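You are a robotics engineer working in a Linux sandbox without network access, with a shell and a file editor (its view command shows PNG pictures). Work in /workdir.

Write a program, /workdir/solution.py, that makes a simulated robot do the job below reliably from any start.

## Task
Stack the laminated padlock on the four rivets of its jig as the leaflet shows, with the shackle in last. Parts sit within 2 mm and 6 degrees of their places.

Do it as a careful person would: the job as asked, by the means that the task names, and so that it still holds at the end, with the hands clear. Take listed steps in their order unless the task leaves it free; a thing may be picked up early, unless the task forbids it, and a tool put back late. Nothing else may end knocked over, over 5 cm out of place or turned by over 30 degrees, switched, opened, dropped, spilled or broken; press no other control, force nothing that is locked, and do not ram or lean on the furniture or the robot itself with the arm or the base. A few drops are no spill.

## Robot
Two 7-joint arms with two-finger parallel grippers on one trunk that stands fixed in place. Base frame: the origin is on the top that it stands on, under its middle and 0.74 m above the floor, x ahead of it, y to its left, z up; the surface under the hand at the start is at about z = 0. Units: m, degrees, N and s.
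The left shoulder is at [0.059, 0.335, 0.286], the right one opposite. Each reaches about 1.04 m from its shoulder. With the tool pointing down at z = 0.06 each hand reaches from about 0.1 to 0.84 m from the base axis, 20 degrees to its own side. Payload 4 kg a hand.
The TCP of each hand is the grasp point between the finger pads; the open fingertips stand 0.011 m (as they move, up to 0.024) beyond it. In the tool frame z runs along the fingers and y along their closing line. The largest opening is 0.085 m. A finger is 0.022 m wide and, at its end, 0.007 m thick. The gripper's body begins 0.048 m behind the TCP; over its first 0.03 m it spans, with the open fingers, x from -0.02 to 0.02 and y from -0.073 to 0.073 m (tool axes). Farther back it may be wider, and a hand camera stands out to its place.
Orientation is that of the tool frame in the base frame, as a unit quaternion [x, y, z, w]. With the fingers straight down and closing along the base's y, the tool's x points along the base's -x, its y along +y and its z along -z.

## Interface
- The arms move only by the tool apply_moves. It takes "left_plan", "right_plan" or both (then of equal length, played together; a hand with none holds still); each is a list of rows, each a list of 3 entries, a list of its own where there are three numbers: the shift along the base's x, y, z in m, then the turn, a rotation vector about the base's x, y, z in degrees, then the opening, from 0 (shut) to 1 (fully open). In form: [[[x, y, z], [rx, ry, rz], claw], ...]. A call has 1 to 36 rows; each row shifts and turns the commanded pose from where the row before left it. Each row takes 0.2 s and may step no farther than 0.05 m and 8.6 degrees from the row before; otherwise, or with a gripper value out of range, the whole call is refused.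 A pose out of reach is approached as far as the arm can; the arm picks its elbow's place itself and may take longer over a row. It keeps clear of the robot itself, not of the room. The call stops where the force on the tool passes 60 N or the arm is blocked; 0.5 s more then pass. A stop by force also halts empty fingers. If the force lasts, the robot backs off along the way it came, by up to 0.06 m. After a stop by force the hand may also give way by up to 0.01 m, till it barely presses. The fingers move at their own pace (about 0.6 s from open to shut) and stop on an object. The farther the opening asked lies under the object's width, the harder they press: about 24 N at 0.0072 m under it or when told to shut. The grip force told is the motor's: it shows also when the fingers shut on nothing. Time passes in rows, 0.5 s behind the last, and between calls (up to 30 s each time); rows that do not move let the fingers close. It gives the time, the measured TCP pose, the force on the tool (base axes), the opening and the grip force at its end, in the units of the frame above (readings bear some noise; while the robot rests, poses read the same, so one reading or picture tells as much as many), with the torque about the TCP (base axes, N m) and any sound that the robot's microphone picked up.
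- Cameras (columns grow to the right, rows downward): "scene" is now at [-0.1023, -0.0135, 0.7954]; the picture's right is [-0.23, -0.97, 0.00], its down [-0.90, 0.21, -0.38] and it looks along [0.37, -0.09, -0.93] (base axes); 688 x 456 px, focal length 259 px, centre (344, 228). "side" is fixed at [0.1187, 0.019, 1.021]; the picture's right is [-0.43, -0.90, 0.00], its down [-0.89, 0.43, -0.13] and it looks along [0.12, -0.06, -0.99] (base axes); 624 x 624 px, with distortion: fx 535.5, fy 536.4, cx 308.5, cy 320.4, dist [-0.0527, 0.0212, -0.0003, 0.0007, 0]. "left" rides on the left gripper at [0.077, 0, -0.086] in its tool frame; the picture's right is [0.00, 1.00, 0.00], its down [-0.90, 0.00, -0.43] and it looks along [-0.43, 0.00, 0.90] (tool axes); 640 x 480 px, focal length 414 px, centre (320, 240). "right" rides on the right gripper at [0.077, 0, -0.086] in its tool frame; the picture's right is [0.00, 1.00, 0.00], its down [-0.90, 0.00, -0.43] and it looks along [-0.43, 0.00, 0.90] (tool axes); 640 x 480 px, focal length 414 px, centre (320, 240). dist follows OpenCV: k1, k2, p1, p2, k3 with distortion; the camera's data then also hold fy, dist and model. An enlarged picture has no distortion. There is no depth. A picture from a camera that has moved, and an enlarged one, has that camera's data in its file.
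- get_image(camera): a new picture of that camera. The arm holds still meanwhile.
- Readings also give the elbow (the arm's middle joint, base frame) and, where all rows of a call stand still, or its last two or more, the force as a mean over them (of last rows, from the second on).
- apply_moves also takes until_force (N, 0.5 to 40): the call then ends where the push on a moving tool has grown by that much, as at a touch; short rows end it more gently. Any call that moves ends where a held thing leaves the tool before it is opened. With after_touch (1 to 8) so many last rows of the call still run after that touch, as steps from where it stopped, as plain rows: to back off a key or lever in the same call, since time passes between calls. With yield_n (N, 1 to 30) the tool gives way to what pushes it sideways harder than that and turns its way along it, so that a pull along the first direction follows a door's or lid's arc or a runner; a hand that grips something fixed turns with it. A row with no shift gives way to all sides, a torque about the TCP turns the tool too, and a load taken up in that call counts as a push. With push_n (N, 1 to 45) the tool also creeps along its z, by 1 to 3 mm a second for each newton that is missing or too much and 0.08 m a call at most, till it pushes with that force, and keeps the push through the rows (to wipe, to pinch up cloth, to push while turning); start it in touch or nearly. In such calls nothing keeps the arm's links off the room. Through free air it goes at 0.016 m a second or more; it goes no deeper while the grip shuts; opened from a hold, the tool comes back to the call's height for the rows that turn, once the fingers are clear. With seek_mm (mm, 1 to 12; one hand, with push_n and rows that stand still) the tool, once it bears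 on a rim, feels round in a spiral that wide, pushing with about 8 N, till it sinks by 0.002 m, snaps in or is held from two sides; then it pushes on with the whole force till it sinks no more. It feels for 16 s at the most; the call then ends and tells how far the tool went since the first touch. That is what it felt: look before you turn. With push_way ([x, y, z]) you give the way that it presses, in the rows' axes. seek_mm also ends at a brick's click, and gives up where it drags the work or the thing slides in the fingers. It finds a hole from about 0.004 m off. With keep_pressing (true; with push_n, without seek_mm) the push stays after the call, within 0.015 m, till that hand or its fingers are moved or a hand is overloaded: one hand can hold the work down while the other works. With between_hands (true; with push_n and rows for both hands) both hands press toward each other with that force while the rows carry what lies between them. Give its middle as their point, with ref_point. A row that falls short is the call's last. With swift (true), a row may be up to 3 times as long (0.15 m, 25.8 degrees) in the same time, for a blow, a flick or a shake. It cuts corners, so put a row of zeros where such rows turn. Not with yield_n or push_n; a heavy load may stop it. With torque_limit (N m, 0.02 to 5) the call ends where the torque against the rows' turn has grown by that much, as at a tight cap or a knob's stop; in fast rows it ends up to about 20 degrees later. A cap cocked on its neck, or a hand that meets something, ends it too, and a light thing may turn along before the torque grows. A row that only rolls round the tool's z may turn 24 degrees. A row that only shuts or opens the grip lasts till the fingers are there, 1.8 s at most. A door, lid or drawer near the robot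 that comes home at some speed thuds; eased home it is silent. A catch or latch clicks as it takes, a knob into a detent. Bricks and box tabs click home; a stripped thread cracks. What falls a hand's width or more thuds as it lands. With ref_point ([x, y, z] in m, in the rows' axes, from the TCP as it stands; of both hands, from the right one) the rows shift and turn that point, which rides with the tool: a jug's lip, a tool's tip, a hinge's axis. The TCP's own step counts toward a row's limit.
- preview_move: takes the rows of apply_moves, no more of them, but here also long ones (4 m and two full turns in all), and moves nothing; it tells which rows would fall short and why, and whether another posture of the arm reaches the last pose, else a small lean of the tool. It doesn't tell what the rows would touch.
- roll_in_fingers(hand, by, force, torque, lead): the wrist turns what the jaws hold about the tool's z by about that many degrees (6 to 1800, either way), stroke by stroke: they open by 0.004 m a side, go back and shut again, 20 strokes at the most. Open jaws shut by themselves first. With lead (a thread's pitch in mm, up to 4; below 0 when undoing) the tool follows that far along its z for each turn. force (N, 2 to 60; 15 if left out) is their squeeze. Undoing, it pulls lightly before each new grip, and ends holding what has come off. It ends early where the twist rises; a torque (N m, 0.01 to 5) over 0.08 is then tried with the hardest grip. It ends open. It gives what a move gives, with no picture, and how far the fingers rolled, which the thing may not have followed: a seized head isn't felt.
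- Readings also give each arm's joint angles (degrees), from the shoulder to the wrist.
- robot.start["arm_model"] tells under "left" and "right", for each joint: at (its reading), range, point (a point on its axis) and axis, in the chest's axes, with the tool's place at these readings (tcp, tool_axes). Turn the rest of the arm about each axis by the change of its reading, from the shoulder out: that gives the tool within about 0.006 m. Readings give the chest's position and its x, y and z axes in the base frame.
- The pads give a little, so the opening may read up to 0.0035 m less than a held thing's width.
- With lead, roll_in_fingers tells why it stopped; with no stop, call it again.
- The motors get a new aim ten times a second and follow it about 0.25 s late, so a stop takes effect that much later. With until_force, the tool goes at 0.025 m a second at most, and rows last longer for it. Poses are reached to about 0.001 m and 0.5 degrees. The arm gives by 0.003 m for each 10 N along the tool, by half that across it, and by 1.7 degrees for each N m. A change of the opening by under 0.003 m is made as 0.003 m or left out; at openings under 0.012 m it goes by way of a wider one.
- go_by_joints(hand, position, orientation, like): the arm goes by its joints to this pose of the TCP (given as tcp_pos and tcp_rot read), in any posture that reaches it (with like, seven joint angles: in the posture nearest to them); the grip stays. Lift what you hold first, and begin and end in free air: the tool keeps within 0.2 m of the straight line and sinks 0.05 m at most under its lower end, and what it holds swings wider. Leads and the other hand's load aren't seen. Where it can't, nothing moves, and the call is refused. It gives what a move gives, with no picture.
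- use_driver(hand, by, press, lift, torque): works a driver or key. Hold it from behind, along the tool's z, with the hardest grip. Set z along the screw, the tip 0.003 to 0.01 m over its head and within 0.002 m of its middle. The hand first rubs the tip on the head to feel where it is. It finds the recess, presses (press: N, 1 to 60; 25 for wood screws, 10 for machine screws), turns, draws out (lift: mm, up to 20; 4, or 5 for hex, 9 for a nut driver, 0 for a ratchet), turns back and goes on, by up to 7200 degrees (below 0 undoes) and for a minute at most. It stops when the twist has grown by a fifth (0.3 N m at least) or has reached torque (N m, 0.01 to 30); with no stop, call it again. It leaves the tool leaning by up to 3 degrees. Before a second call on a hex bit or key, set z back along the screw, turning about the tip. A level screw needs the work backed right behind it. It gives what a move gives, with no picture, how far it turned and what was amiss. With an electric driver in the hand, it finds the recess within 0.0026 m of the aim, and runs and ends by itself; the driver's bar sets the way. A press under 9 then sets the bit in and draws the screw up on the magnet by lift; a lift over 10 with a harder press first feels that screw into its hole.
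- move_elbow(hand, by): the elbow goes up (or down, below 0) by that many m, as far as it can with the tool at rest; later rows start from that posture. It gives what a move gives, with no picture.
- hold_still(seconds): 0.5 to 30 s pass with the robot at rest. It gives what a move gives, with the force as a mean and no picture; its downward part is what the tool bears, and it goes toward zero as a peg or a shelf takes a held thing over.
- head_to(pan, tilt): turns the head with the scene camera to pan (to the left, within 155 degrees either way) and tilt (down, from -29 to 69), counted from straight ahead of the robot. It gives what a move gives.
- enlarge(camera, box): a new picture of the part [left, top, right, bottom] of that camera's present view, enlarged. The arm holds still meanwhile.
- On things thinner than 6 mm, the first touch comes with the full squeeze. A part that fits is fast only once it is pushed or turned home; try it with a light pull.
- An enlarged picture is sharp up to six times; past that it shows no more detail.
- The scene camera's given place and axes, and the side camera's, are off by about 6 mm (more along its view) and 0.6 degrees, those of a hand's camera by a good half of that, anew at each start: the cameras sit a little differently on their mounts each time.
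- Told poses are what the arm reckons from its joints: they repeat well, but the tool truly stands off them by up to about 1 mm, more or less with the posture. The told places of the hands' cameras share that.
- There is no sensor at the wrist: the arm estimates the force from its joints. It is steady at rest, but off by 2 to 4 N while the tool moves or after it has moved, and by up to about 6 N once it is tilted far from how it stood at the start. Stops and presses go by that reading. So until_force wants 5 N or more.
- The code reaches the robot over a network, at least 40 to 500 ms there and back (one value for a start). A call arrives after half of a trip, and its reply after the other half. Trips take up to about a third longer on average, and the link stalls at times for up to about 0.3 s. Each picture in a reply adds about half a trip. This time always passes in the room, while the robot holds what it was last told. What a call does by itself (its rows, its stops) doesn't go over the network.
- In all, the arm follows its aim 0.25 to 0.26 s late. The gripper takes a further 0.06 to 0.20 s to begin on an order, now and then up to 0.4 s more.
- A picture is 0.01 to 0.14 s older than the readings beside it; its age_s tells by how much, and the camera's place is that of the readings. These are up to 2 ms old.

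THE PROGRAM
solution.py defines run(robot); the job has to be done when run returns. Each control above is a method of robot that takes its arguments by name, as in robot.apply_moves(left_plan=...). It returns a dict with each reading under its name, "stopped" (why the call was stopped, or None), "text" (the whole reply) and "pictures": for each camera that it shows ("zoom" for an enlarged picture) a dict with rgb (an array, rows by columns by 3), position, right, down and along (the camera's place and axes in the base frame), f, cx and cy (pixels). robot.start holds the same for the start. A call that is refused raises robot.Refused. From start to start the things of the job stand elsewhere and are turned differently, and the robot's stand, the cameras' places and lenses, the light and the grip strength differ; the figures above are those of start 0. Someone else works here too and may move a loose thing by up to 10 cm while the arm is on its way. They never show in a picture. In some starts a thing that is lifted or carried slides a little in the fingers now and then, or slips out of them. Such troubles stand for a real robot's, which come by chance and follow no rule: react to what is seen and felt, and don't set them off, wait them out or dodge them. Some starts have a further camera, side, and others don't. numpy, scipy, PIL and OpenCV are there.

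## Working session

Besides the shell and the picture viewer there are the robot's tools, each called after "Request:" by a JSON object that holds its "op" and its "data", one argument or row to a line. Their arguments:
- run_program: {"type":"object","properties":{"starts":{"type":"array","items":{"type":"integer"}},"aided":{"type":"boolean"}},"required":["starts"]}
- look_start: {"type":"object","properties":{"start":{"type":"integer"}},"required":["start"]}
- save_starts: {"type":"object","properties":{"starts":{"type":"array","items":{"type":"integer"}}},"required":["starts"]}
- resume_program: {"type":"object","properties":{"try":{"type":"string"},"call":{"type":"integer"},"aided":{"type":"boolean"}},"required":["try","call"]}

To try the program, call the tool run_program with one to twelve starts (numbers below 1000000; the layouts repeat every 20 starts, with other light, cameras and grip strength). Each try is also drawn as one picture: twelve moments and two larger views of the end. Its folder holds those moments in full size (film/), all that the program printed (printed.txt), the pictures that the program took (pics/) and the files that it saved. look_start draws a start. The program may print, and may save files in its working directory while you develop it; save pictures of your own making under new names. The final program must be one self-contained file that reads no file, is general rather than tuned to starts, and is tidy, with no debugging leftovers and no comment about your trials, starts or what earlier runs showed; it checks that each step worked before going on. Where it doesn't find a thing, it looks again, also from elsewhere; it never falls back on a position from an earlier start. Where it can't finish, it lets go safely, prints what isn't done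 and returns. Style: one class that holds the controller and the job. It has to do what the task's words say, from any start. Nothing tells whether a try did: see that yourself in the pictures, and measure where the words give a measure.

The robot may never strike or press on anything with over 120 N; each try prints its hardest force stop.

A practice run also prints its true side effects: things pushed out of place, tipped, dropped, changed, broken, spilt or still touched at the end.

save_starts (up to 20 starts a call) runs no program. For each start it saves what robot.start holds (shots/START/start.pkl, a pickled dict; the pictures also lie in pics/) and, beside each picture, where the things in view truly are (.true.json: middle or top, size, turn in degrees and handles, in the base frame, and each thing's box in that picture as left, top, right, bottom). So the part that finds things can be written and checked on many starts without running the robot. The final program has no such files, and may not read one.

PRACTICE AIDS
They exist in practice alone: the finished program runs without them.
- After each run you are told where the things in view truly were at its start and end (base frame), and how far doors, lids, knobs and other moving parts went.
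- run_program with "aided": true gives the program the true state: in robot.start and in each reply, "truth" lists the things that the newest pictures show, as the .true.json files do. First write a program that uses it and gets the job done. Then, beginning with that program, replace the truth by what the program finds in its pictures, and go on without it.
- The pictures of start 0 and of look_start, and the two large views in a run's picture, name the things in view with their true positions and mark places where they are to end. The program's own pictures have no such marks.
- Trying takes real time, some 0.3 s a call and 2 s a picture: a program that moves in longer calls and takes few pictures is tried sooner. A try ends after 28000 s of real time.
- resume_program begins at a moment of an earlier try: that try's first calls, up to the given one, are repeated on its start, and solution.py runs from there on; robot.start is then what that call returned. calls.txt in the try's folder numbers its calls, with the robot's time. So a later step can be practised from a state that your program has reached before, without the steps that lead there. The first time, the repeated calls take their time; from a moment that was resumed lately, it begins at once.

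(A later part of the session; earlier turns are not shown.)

```bash
cd /workdir && sed -n 1,480p src/main.py
```

```text
"""Stack the laminated padlock on the four rivets of its jig.

Lengths are in mm, angles in degrees, and poses are 4 x 4 matrices in the base
frame. A part's origin is the middle of its underside, with x along its length.

The hand cameras, calibrated on the finger pads, do all the seeing: colour tells
where a part may lie, and its modelled edges, fitted to the picture, tell what it
is and how it lies. The same fit measures each part in the fingers against the
jig before it is lowered, and on the stack after it is let go.
"""
from collections import Counter, namedtuple
from contextlib import suppress
from functools import lru_cache, partial
from itertools import islice, product

import cv2
import numpy as np
from numpy.linalg import inv, norm
from scipy.spatial.transform import Rotation


# ---------------------------------------------------------------------- poses

def shift(x=0., y=0., z=0.):
    pose = np.eye(4)
    pose[:3, 3] = x, y, z
    return pose


def turn(axes, angles):
    pose = np.eye(4)
    pose[:3, :3] = Rotation.from_euler(axes, angles, degrees=True).as_matrix()
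    return pose


def carry(pose, points):
    return np.asarray(points) @ pose[:3, :3].T + pose[:3, 3]


def gap(to, start):
    """The shift and the rotation vector that lead from one pose to another."""
    rotation = Rotation.from_matrix(to[:3, :3] @ start[:3, :3].T)
    return np.r_[to[:3, 3] - start[:3, 3], rotation.as_rotvec(degrees=True)]


def nudge(pose, step):
    """The pose moved by a step of the form that gap gives."""
    moved = shift(*pose[:3, 3] + step[:3])
    moved[:3, :3] = Rotation.from_rotvec(step[3:], degrees=True).as_matrix() @ pose[:3, :3]
    return moved


def unit(vectors):
    return vectors / norm(vectors, axis=-1, keepdims=True)


# --------------------------------------------------------------------- shapes

# A shape is a tuple of these. A prism is a rounded rectangle drawn out along z,
# with a chamfer at either end (None where that end shows no edge).
Prism = namedtuple('Prism', 'x y half_x half_y radius bottom top chamfers holes',
                   defaults=((0, 0), ()))
Bow = namedtuple('Bow', 'span radius z')
Line = namedtuple('Line', 'start end count')
EDGE_STEP = 1.2


def rod(x, y, radius, bottom, top, chamfers=(0, 0)):
    return Prism(x, y, radius, radius, radius, bottom, top, chamfers)


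def plan_distance(prism, points):
    x = np.abs(points[..., 0] - prism.x) - prism.half_x + prism.radius
    y = np.abs(points[..., 1] - prism.y) - prism.half_y + prism.radius
    return corner_distance(x, y) - prism.radius


def corner_distance(a, b):
    return np.hypot(np.maximum(a, 0), np.maximum(b, 0)) + np.minimum(np.maximum(a, b), 0)


def distance(shape, points):
    """The signed distance of points from a shape."""
    nearest, z = np.full(points.shape[:-1], 1e3), points[..., 2]
    for piece in shape:
        if isinstance(piece, Bow):
            radial = np.hypot(points[..., 0], np.maximum(z - piece.z, 0)) - piece.span
            aside = np.hypot(points[..., 1], np.minimum(z - piece.z, 0))
            nearest = np.minimum(nearest, np.hypot(radial, aside) - piece.radius)
        elif isinstance(piece, Prism):
            plan = plan_distance(piece, points)
            for hole in piece.holes:
                plan = np.maximum(plan, -plan_distance(hole, points))
            height = np.maximum(piece.bottom - z, z - piece.top)
            nearest = np.minimum(nearest, corner_distance(plan, height))
    return nearest


@lru_cache(maxsize=512)
def outline(prism, step):
    """Points round a prism's plan, and their outward normals."""
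    half = np.array([prism.half_x, prism.half_y])
    straight = half - prism.radius
    count = max(int(1.57 * prism.radius / step), 2 if straight.any() else 5)
    points, normals = [], []
    for side, (x, y) in enumerate(((1, 0), (0, 1), (-1, 0), (0, -1))):
        angle = (side + (np.arange(count) + .5) / count) * np.pi / 2
        outward = np.c_[np.cos(angle), np.sin(angle)]
        length = straight[1 - side % 2]
        along = np.linspace(-length, length, 2 * int(2 * length / step) + 1)[1::2]
        points += [np.sign(outward) * straight + prism.radius * outward,
                   half * (x, y) + np.outer(along, (-y, x))]
        normals += [outward, np.tile((x, y), (len(along), 1))]
    return np.vstack(points) + (prism.x, prism.y), np.vstack(normals)


def bow_line(bow, step):
    """Points along the middle of a bow, and their tangents."""
    angle = np.linspace(0, np.pi, int(np.pi * bow.span / step))
    x, z = np.cos(angle), np.sin(angle)
    return np.c_[bow.span * x, 0 * x, bow.z + bow.span * z], np.c_[-z, 0 * x, x]


@lru_cache(maxsize=64)
def skin(shape, step=4.):
    """Points spread over the outside of a shape."""
    points = []
    for piece in shape:
        if isinstance(piece, Bow):
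            middle, tangents = bow_line(piece, step)
            for offset in (np.cross(tangents, (0, 1, 0)), np.array([0, 1, 0])):
                points += [middle + piece.radius * offset, middle - piece.radius * offset]
        else:
            plan = outline(piece, step)[0]
            heights = np.linspace(piece.bottom, piece.top, int((piece.top - piece.bottom) / step) + 2)
            points += [np.c_[plan, np.full(len(plan), z)] for z in heights]
    return np.vstack(points)


def rim_edges(prism, side, eye, step):
    """Yield the rims of a prism (side 1) or of a hole (side -1) that show from the eye."""
    plan, normals = outline(prism, step)
    normals = side * normals
    outside = ((eye[:2] - plan) * normals).sum(1)
    for z, chamfer, up in zip((prism.bottom, prism.top), prism.chamfers, (-1, 1)):
        if chamfer is not None:
            above = (eye[2] - z) * up
            wall, face, bevel = outside > 0, above > 0, outside + above > 0
            inset = chamfer * np.where(wall, bevel & ~face, ~bevel)
            points = np.c_[plan - normals * inset[:, None], z - up * (chamfer - inset)]
            yield points[wall | face], np.c_[-normals[:, 1], normals[:, 0], 0 * inset][wall | face]


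def flank_edges(prism, eye, step):
    """Yield the two sides of a prism's silhouette."""
    low, high = (chamfer or 0 for chamfer in prism.chamfers)
    z = np.arange(prism.bottom + low + .8, prism.top - high - .4, step)
    straight = np.array([prism.half_x, prism.half_y]) - prism.radius
    for corner, side in product(product((1, -1), repeat=2), (1, -1)):
        centre = (prism.x, prism.y) + straight * corner
        x, y = eye[:2] - centre
        if len(z) > 3 and np.hypot(x, y) > 1.5 * prism.radius:
            angle = np.arctan2(y, x) + side * np.arccos(prism.radius / np.hypot(x, y))
            outward = np.array([np.cos(angle), np.sin(angle)])
            if (outward * corner > 0).all():
                foot = centre + prism.radius * outward
                yield np.c_[np.tile(foot, (len(z), 1)), z], np.tile((0., 0., 1.), (len(z), 1))


def edges(shape, eye, step=EDGE_STEP):
    """Points and tangents of the edges that a shape turns to the eye."""
    found = []
    for piece in shape:
        if isinstance(piece, Line):
            tangent = unit(np.subtract(piece.end, piece.start))
            found.append((np.linspace(*piece), np.tile(tangent, (piece.count, 1))))
        elif isinstance(piece, Bow):
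            middle, tangents = bow_line(piece, step)
            aside = piece.radius * unit(np.cross(tangents, eye - middle))
            found += [(middle + aside, tangents), (middle - aside, tangents)]
        else:
            found += rim_edges(piece, 1, eye, step)
            for hole in piece.holes:
                found += rim_edges(hole, -1, eye, step)
            found += flank_edges(piece, eye, step)
    return tuple(np.vstack(column) for column in zip(*found))


def hidden(points, eye, shape, margin, reach):
    """Which points have the shape between them and the eye, within reach of them."""
    steps = np.r_[.7, 1.4, np.arange(2.2, 12, 1.2), np.arange(13, reach, 3)]
    rays = points[:, None] + unit(eye - points)[:, None] * steps[:, None]
    return (distance(shape, rays) < margin).any(1)


# ---------------------------------------------------------------- the padlock

RIVETS = tuple(product((26.6, -26.6), (11.5, -11.5)))
RIVET_TOP = 68.
JIG_TOP = 16.
LEVELS = np.array([0., 9., 17.])  # the table, the boards on it, the rails on those


def plate(*holes, size=(32, 17, 4.7), thickness=4, chamfer=.45):
    """A plate with the four rivet holes and further ones, given as the plans of prisms."""
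    depth = (0, thickness, (chamfer, chamfer))
    plans = [(x, y, 2.4, 2.4, 2.4) for x, y in RIVETS] + list(holes)
    return (Prism(0, 0, *size, *depth, tuple(Prism(*plan, *depth) for plan in plans)),)


PINS = tuple(rod(x, y, 2, JIG_TOP, RIVET_TOP, (None, 1.5)) for x, y in RIVETS)
SHAPES = {
    'jig': (Prism(0, 0, 55, 37.5, 3, 0, JIG_TOP - 1, (None, 0)),
            Prism(0, 0, 54, 36.5, 2, 0, JIG_TOP, (None, 0)), *PINS),
    'bumper': plate((0, 0, 8.35, 8.35, 8.35), size=(35, 20, 7), thickness=7, chamfer=.9),
    'body plate': plate((0, 0, 8.4, 8.4, 8.4)),
    'window plate': plate((0, 0, 24.4, 6, 1.2)),
    'top plate': plate((19.1, 0, 5.1, 5.1, 5.1), (-19.1, 0, 5.1, 5.1, 5.1)),
    'core': (rod(0, 0, 7.95, 0, 27, (.7, .7)), rod(0, 0, 2.5, 27, 34, (None, 1.3))),
    'bar': (Prism(0, 0, 13.45, 5.5, 2, 0, 12, (.9, .9), (rod(0, 0, 2.9, 0, 12, (.85, .85)),)),),
    'shackle': (rod(19.1, 0, 4.7, 0, 48.3, (1, None)), rod(-19.1, 0, 4.7, 0, 48.3, (1, None)),
                Bow(19.1, 4.7, 48.3)),
}
PLATES = ('body plate', 'window plate', 'top plate')
LAYERS = ('bumper', *PLATES)
SHACKLE_BLOCK = (Prism(0, 0, 34, 14, 2, 0, 14, (None, 0)),)  # in which the shackle stands
LEAFLET = (Prism(150, 0, 150, 210, 1, -130, 0),)  # from its lower edge up its slope
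LEAFLET_SLOPE = 63.

# The leaflet's steps: each part, and the height at which it sits on the jig.
STEPS = (('bumper', 16), *(('body plate', z) for z in range(23, 43, 4)), ('core', 16),
         ('window plate', 43), ('bar', 43), ('window plate', 47), ('window plate', 51),
         ('top plate', 55), ('top plate', 59), ('shackle', 43))


def raised(shape, z):
    return tuple(p._replace(bottom=p.bottom + z, top=p.top + z, holes=raised(p.holes, z)) for p in shape)


def stack(count):
    """The stack after so many steps, as a shape with only its uppermost edges, and its height."""
    layers = [raised(SHAPES[kind], seat) for kind, seat in STEPS[:count] if kind in LAYERS]
    if not layers:
        return SHAPES['jig'][:2], JIG_TOP
    (top,) = layers[-1]
    return (top, Prism(0, 0, 32, 17, 4.7, JIG_TOP, top.bottom, (None, None))), top.top


# Where a part can be pinched: the point, the jaws' closing line, the width there, how far
# below the point the fingers end, and a cost. The dearest are kept for parts that lie awkwardly.
Pinch = namedtuple('Pinch', 'point line width depth cost')
X, Y, Z = (1, 0, 0), (0, 1, 0), (0, 0, 1)
AWKWARD = 6


def layer_pinches(length, width, z, depth):
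    return (Pinch((0, 0, z), X, length, depth, 0), Pinch((0, 0, z), Y, width, depth, 3),
            *(Pinch((0, y, z), X, length, depth, AWKWARD) for y in (-13, 13)),
            *(Pinch((x, 0, z), Y, width, depth, AWKWARD) for x in (-18, 18)))


PINCHES = {
    'bumper': layer_pinches(70, 40, 3.5, 3.5),
    **dict.fromkeys(PLATES, layer_pinches(64, 34, 2, 5.5)),
    'core': (*(Pinch((0, 0, 23), tuple(turn('z', angle)[:3, 0]), 16, 4, 0) for angle in range(0, 180, 30)),
             Pinch((0, 0, 17), Z, 34, 7, AWKWARD)),
    'bar': (Pinch((0, 0, 8.5), Y, 11, 3.5, 0), Pinch((0, 0, 8.5), X, 27, 3.5, 3),
            Pinch((0, 0, 6), Z, 12, 3.5, AWKWARD)),
    'shackle': (Pinch((0, 0, 40), X, 47.6, 9, 0), Pinch((0, 0, 64.8), Z, 14.5, 9, AWKWARD),
                *(Pinch((x, 0, z), tuple(turn('z', angle)[:3, 0]), 9.4, 9, AWKWARD)
                  for x, z, angle in product((-19.1, 19.1), (36, 16), (0, -25, 25)))),
}

UPRIGHT, ON_SIDE, ON_END = np.eye(4), turn('x', 90), turn('y', 90)


def spun(rests, yaws=(0, -5, 5)):
    return tuple(turn('z', yaw) @ rest for rest in rests for yaw in yaws)


# How things show from above: the kinds that look alike, their colour, the height of what
# shows that colour, the ways they may rest (the first of these gives the footprint), and
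# the least shares of the footprint and of the edges that must be seen.
Look = namedtuple('Look', 'kinds colour height rests footprint edges', defaults=(.35, .48))
LOOKS = (Look(('jig',), 'jig', 16, spun([UPRIGHT]), .65, .33),
         Look(('bumper',), 'blue', 17, spun([UPRIGHT])),
         Look(PLATES, 'metal', 15, spun([UPRIGHT])),
         Look(('core',), 'yellow', 17, (UPRIGHT, *spun([ON_SIDE], range(0, 360, 15)))),
         Look(('bar',), 'red', 12, spun([UPRIGHT, ON_SIDE, ON_END], range(0, 180, 15))),
         Look(('shackle',), 'grey', 74, spun([UPRIGHT], (0, -6, 6, -12, 12)), edges=.56),
         Look(('shackle',), 'grey', 12, spun([ON_SIDE], (0, -6, 6, -12, 12))))
LEANS = [(x, y) for x, y in product(range(-90, 91, 15), repeat=2) if x * y == 0 or max(abs(x), abs(y)) < 45]
ANY_WAY = spun([turn('xy', lean) for lean in LEANS], np.arange(0, 180, 7.5))

# The workplace as a grid of points, and the points over it from which it is searched.
GRID_STEP = 1.5
GRID = np.dstack(np.meshgrid(np.arange(40, 630, GRID_STEP), np.arange(-580, 580, GRID_STEP), indexing='ij'))
LOOKOUTS = ((350, 330, 450), (350, 90, 450), (270, 200, 380), (420, 200, 380),
            (420, 420, 380), (300, 0, 380), (300, 450, 380), (180, 110, 380))

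# ------------------------------------------------------------------ the robot

SIDES = {'left': 1, 'right': -1}
SHOULDERS = {hand: np.array([60., 333. * side, 286.]) for hand, side in SIDES.items()}
UPPER_ARM, FOREARM, WRIST = 421., 314., 310.
# The share of each joint's range in which the elbow stays up and the wrist unwound.
JOINT_RANGE = np.array([(-125, 3, -90, 18, -91, 12, -163), (125, 95, 90, 142, 91, 112, 163)])
JOINT_EASE = np.array([20, 8, 1, 20, 50, 12, 25])  # this near its end a joint is strained
ELBOW_ROOM = 240.  # how far outside its shoulder an elbow may go
COLUMNS = (rod(60, 330, 48, 0, 380), rod(60, -330, 48, 0, 380), rod(0, 0, 55, 0, 800))
FULL_OPENING = 85.
DOWN = turn('y', 180)
MOUNT = shift(76.8, 0, -85.9) @ turn('YZ', (-25.53, 90))  # a hand's camera in its tool frame
TRAVEL_HEIGHT = 145.
# How the fingers may stand to a pinch: tilted about the closing line, or slid sideways.
STANCES = (*((tilt, 0) for tilt in (0, 10, -10, 20, -20, 32, -32, 37, -37, 45, -45, 53, -53, 58, -58)),
           (0, 6), (0, -6))
TOUCH = 7.  # N


def tip(opening):
    """How far the fingertips stand beyond the TCP; they swing on links of 57 mm."""
    return np.sqrt(57 ** 2 - (opening / 2 - 5) ** 2) - 32.2


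def fingers(opening):
    """Pad, backing and linkage of both fingers, in the tool frame."""
    y, z = opening / 2, tip(opening)
    return tuple(piece for side in (1, -1) for piece in (
        Prism(0, side * (y + 3.3), 11, 3.3, .5, z - 38, z),
        Prism(0, side * (y + 10.5), 8, 4, .5, z - 45, z - 6.5),
        Prism(0, side * (y + 19), 16, 18, 1, z - 70, z - 39)))


def gripper_body(opening):
    """Palm, wrist and camera, in the tool frame."""
    return (Prism(0, 0, 20, 73, 5, -80, tip(opening) - 57), rod(0, 0, 45, -350, -75),
            Prism(75, 0, 33, 32, 20, -130, -72))


def pad_edges(opening):
    """The straight edges that the finger pads show to the hand's camera."""
    z, lines = tip(opening), []
    for side in (1, -1):
        face, seam, back, near, far = side * (opening / 2 + np.array([0, 1.43, 6.5, 2.2, 5.8]))
        lines += [Line((-11, face, z - 30), (-11, face, z - 6), 20),
                  Line((-6, face, z), (6, face, z), 14),
                  Line((11, seam, z - 35), (11, seam, z - 6), 20),
                  Line((11, back, z - 35), (11, back, z - 6), 20),
                  Line((11, near, z - 37.5), (11, far, z - 37.5), 10),
                  Line((9, near, z - .67), (9, far, z - .67), 10)]
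    return tuple(lines)


Picture = namedtuple('Picture', 'rgb pose focal centre slopes muted', defaults=(False,))
Fit = namedtuple('Fit', 'evidence score pose')
Part = namedtuple('Part', 'kind pose')
Grip = namedtuple('Grip', Pinch._fields + ('side', 'tilt', 'slide'))
Plan = namedtuple('Plan', 'cost hand part grip goal final')


class PadlockJob:
    """The controller of both arms, and the job that it does with them."""

    def __init__(self, robot):
        self.robot = robot
        self.tool, self.reading, self.opening, self.joints = {}, {}, {}, {}
        self.offsets = {hand: [] for hand in SIDES}  # of a hand's place in pictures from its reading
        self.read(robot.start)
        self.aim = dict(self.tool)
        self.asked = dict.fromkeys(SIDES, FULL_OPENING)
        self.mount_errors = {hand: [] for hand in SIDES}
        self.working = None  # the hand that is out of its parking place
        self.jig = None
        self.block = None
        self.leaflet = None
        self.paper = np.empty((0, 2))  # where the leaflet was seen, cast on the table
        self.bare = np.zeros(GRID.shape[:2], bool)  # where the table was seen to be free
        self.loose = []
        self.carried = None  # the plan whose part is in the fingers
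        self.done = 0
        self.setbacks = Counter()

    # ------------------------------------------------------------------ the job

    def run(self):
        try:
            self.set_out()
            while self.done < len(STEPS):
                self.setbacks['tries'] += 1
                if self.setbacks['tries'] > 15:
                    raise RuntimeError(f'the {STEPS[self.done][0]} did not get to its place')
                self.advance()
            print('The padlock is stacked.')
        except (RuntimeError, ValueError, self.robot.Refused) as trouble:
            print(f'Stopped: {trouble}. Not stacked:', ', '.join(kind for kind, _ in STEPS[self.done:]))
        with suppress(RuntimeError, ValueError, self.robot.Refused):
            self.put_back()
            self.change_to(None)

    def set_out(self):
        """Bring both arms into their working posture, calibrate the cameras and survey."""
        for hand in SIDES:
            self.rise(hand)
        for hand in SIDES:
            self.unwind(hand)
        for hand, (x, y, height) in product(SIDES, LOOKOUTS[:2]):
            self.scan_from(hand, x, y * SIDES[hand], height)

    def advance(self):
        """One try at bringing the next part to its seat, or a move nearer to it."""
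        step, (kind, _) = self.done, STEPS[self.done]
        if not self.search(kind, self.wanted()[kind] - 1):
            raise RuntimeError('the jig was not found' if self.jig is None else f'no {kind} was found')
        if self.done > step:
            return
        unseen, plan = self.missing()[kind], self.choose(kind)
        if plan is None:
            self.setbacks['plans'] += 1
            near = next(self.middle(part) for part in self.loose if part.kind == kind)
            self.forget(near)
        else:
            held = self.pick(plan)
            if held is not None and plan.final:
                self.insert(plan, held)
            elif held is not None:
                self.set_down(plan, held, plan.goal)
            near = self.tool[plan.hand][:3, 3]
        self.search(kind, unseen, near)

    def pick(self, plan):
        """Take the part as planned; gives its pose in the tool frame, or None."""
        hand, (kind, expected), grip = plan.hand, plan.part, plan.grip
        self.setbacks[hand, grip] += 1
        self.set_jaws(hand, self.wide(grip))
        if not self.travel(hand, self.hover(self.grasp(plan.part, grip))):
            return None
        self.loose = [part for part in self.loose if part is not plan.part]
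        part = self.inspect(hand, plan.part)
        if part is None:
            return None
        grasp = self.grasp(part, grip)
        steeper = abs(part.pose[2, :3] @ grip.line) - abs(expected[2, :3] @ grip.line)
        if (part.kind != kind or norm(gap(part.pose, expected)[3:]) > 12 or steeper > .1
                or self.clearance(grasp, self.wide(grip)) < self.least_room() - .5):
            self.loose.append(part)
            return None
        short = self.feel(hand, [grasp @ shift(z=-35), grasp @ shift(z=-10), grasp], (8, 5, 2))
        reached = short < (8 if self.setbacks[grip.point, grip.line] else 5)
        held = inv(self.tool[hand]) @ part.pose
        if reached:
            self.squeeze(hand, grip.width - 10)
        if not (reached and self.holds(hand, grip)):
            self.setbacks[grip.point, grip.line] += 1
            self.let_go(hand, self.wide(grip))
            return None
        self.carried = plan._replace(part=part)
        self.move(hand, [shift(z=20) @ self.aim[hand]], 8)
        return shift(y=-carry(held, grip.point)[1]) @ held

    def insert(self, plan, gripped):
        """Line the held part up over the rivets, lower it and let go; failing that, take it back."""
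        hand, on_jig = plan.hand, inv(self.jig) @ plan.goal
        rise = shift(z=RIVET_TOP + 8 - on_jig[2, 3])
        if self.holds(hand, plan.grip):
            self.travel(hand, rise @ plan.goal @ inv(gripped), 35)
        for aside in ((0, 0), (0, 0), (-1, 0), (1, 0), (0, 1), (0, -1), (-2, 0), (2, 0)):
            held = self.line_up(plan, gripped, rise @ on_jig)
            if held is None:
                break
            seated = self.jig @ on_jig @ inv(held)
            if self.lower(plan, shift(*seated[:2, :2] @ aside) @ seated):
                self.carried = None
            if not (self.carried and self.holds(hand, plan.grip)):
                self.set_jaws(hand, plan.grip.width + 5)
            self.move(hand, [shift(z=(rise @ seated - self.aim[hand])[2, 3]) @ self.aim[hand]], 10)
            if not self.carried:
                self.confirm(hand)
                return
        self.put_back()
```

```bash
cd /workdir && sed -n 480,980p src/main.py
```

```text
        self.put_back()

    def line_up(self, plan, gripped, on_jig):
        """Bring the held part to a pose on the jig by sight; gives its pose in the tool, or None."""
        hand = plan.hand
        for _ in range(4):
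            held = self.measure(plan, gripped) if self.holds(hand, plan.grip) else None
            if held is None:
                return None
            there = self.jig @ on_jig @ inv(held)
            if norm(gap(there, self.tool[hand])) < 3:
                break
            self.move(hand, [there], 10)
        return held

    def lower(self, plan, seated):
        """Go down till the part or the fingertips land; tells whether that was low enough."""
        hand, left_over = plan.hand, self.left_over(seated, plan.grip, self.stack_top() + self.jig[2, 3])
        ways = [(RIVET_TOP + 4 - STEPS[self.done][1], 2), (self.way_in() + 2, 4), (left_over - 3, 2)]
        for force in (TOUCH, 2 * TOUCH, 2 * TOUCH):
            before = self.tool[hand][2, 3] - seated[2, 3]
            heights, steps = zip(*[way for way in ways if way[0] < before] or ways[-1:])
            unstopped = self.move(hand, [shift(z=height) @ seated for height in heights], steps, force)
            height = self.tool[hand][2, 3] - seated[2, 3]
            if not self.holds(hand, plan.grip):
                break
            if height < left_over + (2.8 if left_over else 2):
                return True
            if unstopped or (force > TOUCH and before - height < 1.5):
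                break
        return False

    def confirm(self, hand):
        """See that the part of this step is down on its seat, and if so count the step as done."""
        kind, seat = STEPS[self.done]
        cloud = np.vstack([skin(SHAPES[kind]) + (0, 0, seat), skin(stack(self.done)[0] + PINS)])
        judge = self.judge_layer if kind in LAYERS else self.judge_insert
        for last in (False, True):
            there, down = judge(self.look(hand, carry(self.jig, cloud), 6), hand, kind, seat)
            if down or last or not there:
                break
            self.tamp(hand, kind, seat)
        if down:
            self.done += 1
            self.setbacks.clear()
        return down

    def judge_layer(self, picture, hand, kind, seat):
        """Whether a layer is on the rivets, and whether it is down; then it also places the jig."""
        goal = self.jig @ shift(z=seat)
        guesses = [shift(z=z) @ goal for z in (0, 2, -2, 4, -4, 7)]
        _, score, pose = self.locate(picture, SHAPES[kind], guesses, 1.6, (1, 1, 4, 3, 3, 3),
                                     self.jig_screens(hand))
        # A picture tells less about the distance along its line of sight than across it.
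        sight, error = unit(goal[:3, 3] - picture.pose[:3, 3]), gap(pose, goal)
        along, across = abs(error[:3] @ sight), norm(np.cross(error[:3], sight))
        down = score > .35 and along < (2.3 if kind in PLATES else 6) and across < 2 and norm(error[3:]) < 6
        if down:
            self.place_jig(pose @ shift(z=-seat))
        return score > .5 and norm(error[:2]) < 3 and error[2] > 0, down

    def judge_insert(self, picture, hand, kind, seat):
        """Whether a part that the stack guides is in its opening, and whether it is down."""
        self.track_jig(picture, hand, Part(kind, self.jig @ shift(z=seat)))
        goal = self.jig @ shift(z=seat)
        guesses = [shift(z=z) @ goal for z in range(0, 14, 2)]
        if kind == 'shackle':  # it can also jam aslant
            guesses += [goal @ shift(z=6) @ turn('x', lean) @ shift(z=-6) for lean in (-6, -4, 4, 6)]
        _, score, pose = self.best([self.fit(picture, SHAPES[kind], guess, (.4, .4, 1, 1, 1, 3),
                                             self.jig_screens(hand)) for guess in guesses])
        error = gap(pose, goal)
        down = error[2] < (4.5 if kind == 'core' else 2.8) and (kind != 'shackle' or norm(error[3:5]) < 3)
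        return score > .5, score > .55 and down

    def tamp(self, hand, kind, seat):
        """Press a proud part down with the shut fingertips; the shackle is pinched upright for it."""
        pinched = kind == 'shackle'
        height = seat + skin(SHAPES[kind])[:, 2].max() + tip(0) - 12 * pinched
        pose = min((self.jig @ shift(z=height) @ turn('z', yaw + 90 * pinched) @ DOWN for yaw in (90, -90)),
                   key=partial(self.strain, hand))
        if self.travel(hand, shift(z=40) @ pose):
            self.set_jaws(hand, 30 * pinched)
            self.move(hand, [shift(z=18) @ pose, shift(z=-2) @ pose], (5, 1.5), 2 * TOUCH)
            if pinched:
                self.squeeze(hand, 0)
                self.move(hand, [shift(z=-5) @ pose], 1.5, 2 * TOUCH)
                self.set_jaws(hand, 30)
            self.move(hand, [shift(z=60) @ pose], 10)
            self.set_jaws(hand, FULL_OPENING)

    def set_down(self, plan, held, pose):
        """Put the held part down away from the jig."""
        hand, there = plan.hand, pose @ inv(held)
        if self.holds(hand, plan.grip):
            self.travel(hand, shift(z=30) @ there, 35)
        if self.holds(hand, plan.grip):
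            self.feel(hand, [shift(z=8) @ there, shift(z=-1.5) @ there], (5, 1.5))
            self.let_go(hand, self.wide(plan.grip))
            self.loose.append(Part(plan.part.kind, pose))
        else:  # it has fallen, maybe on other parts
            self.forget(self.tool[hand][:3, 3])
        self.carried = None

    def put_back(self):
        """Return the part in the fingers, if there is one, to where it was taken from."""
        plan = self.carried
        if plan:
            self.set_down(plan, inv(self.grasp(plan.part, plan.grip)) @ plan.part.pose, plan.part.pose)

    def way_in(self):
        """How far above its seat the part of this step begins to be guided."""
        kind, seat = STEPS[self.done]
        return (RIVET_TOP if kind in LAYERS else max(self.stack_top(), seat + 7)) - seat

    @staticmethod
    def left_over(pose, grip, floor):
        """How far short of a tool pose the fingertips land on a floor."""
        return max(floor - carry(pose, skin(fingers(grip.width)))[:, 2].min(), 0)

    def stack_top(self):
        return stack(self.done)[1]

    # ----------------------------------------------------------------- planning

    def choose(self, kind):
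        """The cheapest plan that brings a part of this kind on, by a detour if need be."""
        parts, spots = [part for part in self.loose if part.kind == kind], self.free_spots()
        parts = [part for part in parts if not self.covered(part)] or parts
        direct = self.uncrowded([plan for part in parts for plan in self.onward(part, spots)], 12)
        failed = [plan for plan in direct if self.setbacks[plan.grip.point, plan.grip.line] > 1]
        fresh = [plan for plan in direct if self.setbacks[plan.grip.point, plan.grip.line] < 2]
        return (self.first_in_reach(fresh) or self.first_in_reach(self.detours(parts[0], spots))
                or self.first_in_reach(failed))

    def covered(self, part):
        offsets = [self.middle(other) - self.middle(part) for other in self.loose]
        return any(norm(offset[:2]) < 40 and offset[2] > 2 for offset in offsets)

    def onward(self, part, spots):
        """The ways to take a part to its seat, or to stand it up on a spot if it is lying."""
        seat = self.jig @ shift(z=STEPS[self.done][1])
        plans = list(self.plans(part, [seat, seat @ turn('z', 180)], True))
        if abs(part.pose[2, 2]) < .7 and part.kind != 'shackle':
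            standing = [shift(*spot) @ turn('z', yaw) for spot in spots for yaw in range(0, 360, 45)]
            plans += self.plans(part, standing, False)
        return plans

    def detours(self, part, spots):
        """The ways to lay a part on a spot, turned so that there is a way onward from there."""
        plans = []
        for spot, yaw in product(spots, range(0, 360, 45)):
            laid = self.resting(Part(part.kind, turn('z', yaw) @ self.squared(part)), spot, 0)
            for after in self.uncrowded(self.onward(Part(part.kind, laid), [spot]), 2, part)[:1]:
                plans += [plan._replace(cost=plan.cost + after.cost)
                          for plan in self.plans(part, [laid], False)]
        return self.uncrowded(plans, 12)

    def free_spots(self):
        """A few points of the bare table with room round them, near the jig by preference."""
        fenced = np.pad(self.bare, 1).astype(np.uint8)
        room = GRID_STEP * cv2.distanceTransform(fenced, cv2.DIST_L2, 5)[1:-1, 1:-1]
        for part in self.known():
            room = np.minimum(room, norm(GRID - self.middle(part)[:2], axis=2) - 35)
        merit = np.minimum(room, 60) - norm((GRID - self.jig[:2, 3]) * (1, .4), axis=2) / 20
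        spots = []
        while len(spots) < 4 and merit[room > 35].max(initial=-np.inf) > -np.inf:
            spots.append(GRID[room > 35][merit[room > 35].argmax()])
            merit[norm(GRID - spots[-1], axis=2) < 130] = -np.inf
        return spots

    def plans(self, part, goals, final):
        """Yield the ways, with their costs, to take a part to one of some poses."""
        hooks = final and part.kind == 'shackle'  # a finger under the bow could not rise from the stack
        for pinch, side, (tilt, slide) in product(PINCHES[part.kind], (1, -1), STANCES):
            grip, slope = Grip(*pinch, side, tilt, slide), abs(part.pose[2, :3] @ pinch.line)
            if slope > .45 or ((pinch.cost == AWKWARD or slide) and (hooks or self.setbacks['tries'] < 2)):
                continue
            grasp, ends = self.grasp(part, grip), goals
            if final and part.kind == 'core':  # it is round: only the fingers need be square
                line = np.degrees(np.arctan2(pinch.line[1], pinch.line[0]))
                ends = [goal @ turn('z', angle - line) for goal in goals for angle in (0, 90)]
            for hand in SIDES:
                taking = (max(self.strain(hand, grasp), self.strain(hand, self.hover(grasp)))
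                          + 3 * (hand != self.working) + pinch.cost + 30 * slope
                          + abs(tilt) / 5 + abs(slide) / 2
                          + 2 * self.setbacks[hand, grip] + 4 * self.setbacks[pinch.point, pinch.line])
                for goal in ends if taking < np.inf else ():
                    there = goal @ inv(part.pose) @ grasp
                    lean = np.degrees(np.arccos(np.clip(-there[2, 2], -1, 1)))
                    cost = taking + self.strain(hand, there) + lean / 5 if lean < 60 else np.inf
                    if cost < np.inf:
                        rolls = [self.polar(hand, pose)[3] for pose in (self.aim[hand], grasp, there)]
                        yield Plan(cost + np.abs(np.diff(rolls)).sum() / 120, hand, part, grip, goal, final)

    def uncrowded(self, plans, count, but=None):
        """About so many of the cheapest plans that touch nothing, with crowding in their costs."""
        clear, taking = [], {}
        for plan in sorted(plans, key=lambda plan: plan.cost):
            if len(clear) >= 3 * count or (len(clear) >= count and plan.cost > clear[0].cost + 8):
                break
            grasp, key = self.grasp(plan.part, plan.grip), (id(plan.part), plan.grip)
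            if key not in taking:
                poses = [grasp @ shift(z=-back) for back in (0, 25, 50, 70)]
                taking[key] = self.crowding(poses, self.wide(plan.grip), but or plan.part)
            there = plan.goal @ inv(plan.part.pose) @ grasp
            short = self.left_over(there, plan.grip, self.stack_top() + self.jig[2, 3] if plan.final else 0)
            if taking[key] < np.inf and short < (self.way_in() - 3.5 if plan.final else 10):
                poses = [shift(z=short + z) @ there for z in (0, 25)]
                putting = self.crowding(poses, plan.grip.width + 5, but or plan.part)
                putting += 0 if plan.final else short
                if putting < np.inf:
                    clear.append(plan._replace(cost=plan.cost + max(taking[key], putting)))
        return sorted(clear, key=lambda plan: plan.cost)

    def first_in_reach(self, plans):
        for plan in plans:
            self.change_to(plan.hand)
            if self.in_reach(plan):
                return plan
        return None

    def grasp(self, part, grip):
        """The tool pose that makes this grip on a part."""
        point, closing = carry(part.pose, grip.point), grip.side * part.pose[:3, :3] @ grip.line
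        ahead = unit(np.cross(closing, (0, 0, 1)))
        frame = shift(*point)
        frame[:3, :3] = np.c_[ahead, closing, np.cross(ahead, closing)]
        lowest, lying = self.lowest(part), abs(part.pose[2, 2]) < .7
        floor = LEVELS[1] if abs(lowest - LEVELS[2]) < 3 else lowest
        depth = min(7 if lying else grip.depth, point[2] - floor - abs(closing[2]) * (grip.width / 2 + 7))
        # Set the lowest corner of the pads that deep, with their overlap centred on the point.
        depth = max(depth, 1)
        sin, cos = np.sin(np.radians(abs(grip.tilt))), np.cos(np.radians(grip.tilt))
        overlap = min(depth / max(sin * cos, 1e-6), 22 / cos)
        along = (11 * cos + depth * sin / cos - overlap / 2) * np.sign(grip.tilt)
        tips = frame @ shift(along + grip.slide, 0, 11 * sin - depth) @ turn('y', 180 - grip.tilt)
        pose = tips @ shift(z=-tip(grip.width))
        if lying and pose[:3, 2] @ part.pose[:3, 2] < -.4:  # fit to stand it up: stay above its underside
            beyond = -carry(inv(part.pose) @ pose, skin(fingers(grip.width)))[:, 2].min()
            pose = shift(*part.pose[:3, 2] * max(beyond + .7, 0)) @ pose
        return pose

    @staticmethod
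    def hover(grasp):
        return grasp @ shift(z=-70)

    @staticmethod
    def wide(grip):
        return min(grip.width + 11, FULL_OPENING)

    @staticmethod
    def lowest(part):
        return carry(part.pose, skin(SHAPES[part.kind]))[:, 2].min()

    @staticmethod
    def middle(part):
        points = skin(SHAPES[part.kind])
        return carry(part.pose, (points.min(0) + points.max(0)) / 2)

    def resting(self, part, spot, level):
        """A part's pose, shifted so that it rests on a level with its middle over a spot."""
        return shift(*spot - self.middle(part)[:2], level - self.lowest(part)) @ part.pose

    def least_room(self):
        """The least room asked round the fingers; where no plan is found, they may nudge things."""
        return .5 - 1.5 * np.clip(self.setbacks['plans'] - 1, 0, 3)

    def crowding(self, poses, opening, but):
        """A cost for how near some poses take the hand to other things; infinite if it touches."""
        room, cost = np.inf, 0
        for pose in poses:
            room = min(room, self.clearance(pose, opening, but))
            if room < self.least_room():
                return np.inf
            body = carry(pose, skin(gripper_body(opening), 15.))
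            cost = max(cost, 6 * (distance(COLUMNS, body).min() < 5))
        return cost + max(5 - room, 0)

    def clearance(self, pose, opening, but=None):
        """The room between the hand and everything known, less a margin for the large things."""
        over_jig = norm(pose[:2, 3] - self.jig[:2, 3]) < 45
        things = [carry(self.jig, skin(PINS if over_jig else SHAPES['jig'] + self.stack_screen()[0]))]
        things += [carry(part.pose, skin(SHAPES[part.kind])) for part in self.loose if part is not but]
        if self.block is not None:
            things.append(carry(self.block, skin(SHACKLE_BLOCK)))
        room = distance(fingers(opening) + gripper_body(opening), carry(inv(pose), np.vstack(things))).min()
        return min(room, self.headroom(pose, opening))

    def headroom(self, pose, opening):
        """The room left by the table, the leaflet and the bounds of the workplace."""
        body = carry(pose, skin(gripper_body(opening), 15.))
        room = [body[:, 2].min() - 22, 665 - np.abs(body[:, 1]).max()]
        if self.jig is not None:
            room.append(self.jig[0, 3] + 325 - body[:, 0].max())
        if self.leaflet is not None:
            for points, margin in ((body, 10), (carry(pose, skin(fingers(opening), 15.)), 3)):
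                room.append(distance(LEAFLET, carry(inv(self.leaflet), points)).min() - margin)
        return min(room)

    def in_reach(self, plan):
        """Ask the arm whether it can follow a plan from where it stands."""
        hand, grasp = plan.hand, self.grasp(plan.part, plan.grip)
        there = plan.goal @ inv(plan.part.pose) @ grasp
        poses = self.route(hand, self.aim[hand], self.hover(grasp)) + [grasp] + self.route(hand, grasp, there)
        try:
            reply = self.robot.preview_move(**{hand + '_plan': self.rows(hand, poses, 1e4, 90)})
        except self.robot.Refused:
            return False
        return 'every row is in reach' in reply['text']

    # ---------------------------------------------------------- arms and fingers

    def read(self, reply):
        for hand in SIDES:
            self.reading[hand] = np.multiply(reply[hand + '_tcp_pos'], 1000)
            offset = np.median(self.offsets[hand] or [np.zeros(3)], axis=0)
            self.tool[hand] = shift(*self.reading[hand] + offset)
            self.tool[hand][:3, :3] = Rotation.from_quat(reply[hand + '_tcp_rot']).as_matrix()
            self.opening[hand] = reply[hand + '_opening'] * 1000
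            self.joints[hand] = reply[hand + '_joint angles']

    def rows(self, hand, poses, steps, swing=8.):
        rows = []
        for start, end, step in zip([self.aim[hand]] + poses, poses, np.broadcast_to(steps, len(poses))):
            way = gap(end, start)
            count = int(max(norm(way[:3]) / step, norm(way[3:]) / swing)) + 1
            row = [(way[:3] / count / 1000).tolist(), (way[3:] / count).tolist(),
                   float(self.asked[hand] / FULL_OPENING)]
            rows += [row] * count
        return rows

    def move(self, hand, poses, steps=45., touch=None):
        """Go through poses, by at most so many mm a row; tells whether the hand arrived."""
        rows = self.rows(hand, poses, steps)
        options = {'until_force': touch} if touch else {}
        for first in range(0, len(rows), 36):
            reply = self.robot.apply_moves(**{hand + '_plan': rows[first:first + 36]}, **options)
            self.read(reply)
            if reply['stopped']:
                break
        miss = gap(self.tool[hand], poses[-1])
        arrived = not reply['stopped'] and norm(miss) < 8
        self.aim[hand] = nudge(poses[-1], miss / 2) if arrived else self.tool[hand]
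        return arrived

    def feel(self, hand, poses, steps):
        """Go through poses unless something is in the way; gives how far the hand fell short."""
        for _ in range(2):
            self.move(hand, poses, steps, TOUCH)
            short = norm(gap(self.tool[hand], poses[-1])[:3])
            if short < 2:
                break
            poses, steps = poses[-1:], steps[-1:]
        return short

    def set_jaws(self, hand, opening):
        """Bring empty fingers to an opening."""
        for _ in range(3):
            self.asked[hand] = opening
            if abs(self.opening[hand] - opening) < 2:
                return
            self.move(hand, [self.aim[hand]] * 2)
        if abs(self.opening[hand] - opening) > 3.5:
            raise RuntimeError(f'the {hand} fingers do not follow')

    def squeeze(self, hand, opening):
        self.asked[hand] = max(opening, 0)
        self.move(hand, [self.aim[hand]] * 3)

    def holds(self, hand, grip):
        return abs(self.opening[hand] - grip.width) < 3.5

    def let_go(self, hand, opening):
        """Open the fingers and draw them away along their length."""
        self.set_jaws(hand, opening)
        self.move(hand, [self.aim[hand] @ shift(z=-45)], 12)

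    @staticmethod
    def posture(hand, pose):
        """The joint angles that reach a pose with the elbow up; the left arm mirrors the right."""
        mirror = np.diag([1., -SIDES[hand], 1.])
        x, y, z = mirror @ (carry(pose, (0, 0, -WRIST)) - SHOULDERS[hand])
        far = np.clip(norm((x, y, z)), UPPER_ARM - FOREARM + 1, UPPER_ARM + FOREARM - .1)
        at_shoulder = np.arccos((far ** 2 + UPPER_ARM ** 2 - FOREARM ** 2) / (2 * far * UPPER_ARM))
        at_elbow = np.arccos((far ** 2 - UPPER_ARM ** 2 - FOREARM ** 2) / (2 * UPPER_ARM * FOREARM))
        from_plumb = np.arctan2(np.hypot(x, y), z)
        bearing, lift, bend = np.degrees([np.arctan2(y, x), from_plumb - at_shoulder, at_elbow])
        wrist = turn('ZY', (bearing, lift + bend))[:3, :3].T @ mirror @ pose[:3, :3] @ mirror
        twist = np.degrees(np.arctan(wrist[1, 2] / (wrist[0, 2] or 1e-9)))
        rest = turn('z', -twist)[:3, :3] @ wrist
        flex, roll = np.degrees([np.arctan2(rest[0, 2], rest[2, 2]), np.arctan2(rest[1, 0], rest[1, 1])])
        return np.array([bearing, lift, 0, bend, -twist, flex, -roll % 360 - 180])

    def strain(self, hand, pose):
        """A cost for how near a pose takes the joints to their ends; infinite beyond them."""
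        joints = self.posture(hand, pose)
        room = np.minimum(joints - JOINT_RANGE[0], JOINT_RANGE[1] - joints)
        if room.min() < 0 or -UPPER_ARM * np.sin(np.radians(joints[:2])).prod() > ELBOW_ROOM:
            return np.inf
        return 3 * np.maximum(1 - room / JOINT_EASE, 0).sum()

    @staticmethod
    def polar(hand, pose):
        """A pose as the wrist's range and bearing, the TCP's height, and yaw, roll and tilt."""
        x, y, _ = carry(pose, (0, 0, -WRIST)) - SHOULDERS[hand]
        bearing = np.degrees(np.arctan2(y, x))
        yaw, roll, tilt = Rotation.from_matrix((pose @ DOWN)[:3, :3]).as_euler('ZXY', degrees=True)
        yaw = bearing + SIDES[hand] * (SIDES[hand] * (yaw - bearing) % 360)
        return np.array([np.hypot(x, y), bearing, pose[2, 3], yaw, roll, tilt])

    @staticmethod
    def from_polar(hand, polar):
        pose, bearing = shift(z=polar[2]) @ turn('ZXY', polar[3:]) @ DOWN, np.radians(polar[1])
        wrist = SHOULDERS[hand][:2] + polar[0] * np.array([np.cos(bearing), np.sin(bearing)])
        pose[:2, 3] = wrist + WRIST * pose[:2, 2]
        return pose

    def route(self, hand, start, end):
        """Poses that lead up, round the shoulder without winding the wrist, and down."""
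        options = []
        for height, reach in product((TRAVEL_HEIGHT, 220, 300), (1000, 400, 300)):
            first, last = self.polar(hand, start), self.polar(hand, end)
            first[2], last[2] = max(first[2], height), max(last[2], height)
            count = int(np.abs((last - first) / (100, 12, 100, 30, 20, 20)).max()) + 2
            way = np.linspace(first, last, count)
            way[:, 0] = np.minimum(way[:, 0], reach)
            way[1:-1, 4:] = np.clip(way[1:-1, 4:], -25, 25)
            poses = [self.from_polar(hand, polar) for polar in (first, *way, last)]
            room = min(self.headroom(pose, 60) for pose in poses[1:-1])
            options.append((room, poses[1:-1] if reach == 1000 else poses))
            if room > 0:
                break
        return max(options, key=lambda option: option[0])[1] + [end]

    def travel(self, hand, pose, step=45.):
        """Go to a pose over the top of everything, with the elbow up and so clear of the walls."""
        if self.joints[hand][5] < 0 and not self.carried:
            self.rise(hand)
            self.unwind(hand)
        if abs(self.joints[hand][2]) > 30:
            with suppress(self.robot.Refused):
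                self.read(self.robot.move_elbow(hand=hand, by=.3))
        return self.move(hand, self.route(hand, self.aim[hand], pose), step)

    def rise(self, hand):
        self.move(hand, [shift(z=max(350 - self.aim[hand][2, 3], 0)) @ self.aim[hand]])

    def unwind(self, hand):
        """Bring an arm that is high over the table into its working posture."""
        poses = (self.view(hand, x, y * SIDES[hand]) for x, y in ((350, 330), (420, 260), (300, 400)))
        if not any(pose is not None and self.straighten(hand, pose) for pose in poses):
            print(f'The {hand} arm keeps the posture that it has.')

    def straighten(self, hand, pose):
        """Go to a pose by the joints, so as to end with the elbow up and the wrist unwound."""
        try:
            self.read(self.robot.go_by_joints(
                hand=hand, position=(pose[:3, 3] / 1000).tolist(),
                orientation=Rotation.from_matrix(pose[:3, :3]).as_quat().tolist(),
                like=self.posture(hand, pose).tolist()))
        except self.robot.Refused:
            return False
        self.aim[hand] = self.tool[hand]
        return True

    def change_to(self, hand):
        """Park the hand at work, unless it is this one."""
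        if self.working not in (None, hand):
            side = SIDES[self.working]
            place = self.from_polar(self.working, (320, 52 * side, TRAVEL_HEIGHT, 110 * side, 0, 0))
            if not self.travel(self.working, place):
                self.travel(self.working, place)
        self.working = hand

    # ----------------------------------------------------------- finding things

    def wanted(self):
        return Counter(kind for kind, _ in STEPS[self.done:]) + Counter(jig=self.jig is None)

    def missing(self):
        return self.wanted() - Counter(part.kind for part in self.loose)

    def forget(self, near):
        self.loose = [part for part in self.loose if norm((self.middle(part) - near)[:2]) > 75]

    def search(self, kind, spare, near=None):
        """Look ever farther and closer till the jig and all but so many of a kind are known."""
        hands = sorted(SIDES, key=lambda hand: hand != self.working)
        far = [(hand, x, y * SIDES[hand], height) for hand in hands for x, y, height in LOOKOUTS]
        close = [(hands[0], near[0] + x, near[1] + y, height) for x, y, height in
                 ((0, 0, 330), (60, 70, 380), (-40, -70, 380)) if near is not None]
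        by_jig = close and self.jig is not None and norm(near[:2] - self.jig[:2, 3]) < 110
        looks = [*(partial(self.scan_from, *place) for place in close),
                 *(partial(self.search_jig, hands[0], kind, yaw, near) for yaw in (0, 60) if by_jig),
                 *(partial(self.scan_from, *place, kind) for place in close),
                 *(partial(self.scan_from, *place) for place in far),
                 *(partial(self.search_jig, hands[0], kind, yaw, near) for yaw in (30, 90)),
                 lambda: self.loose.clear(),
                 *(partial(self.scan_from, *place, kind) for place in close + far)]
        for look in looks:
            if self.jig is None or self.missing()[kind] > spare:
```

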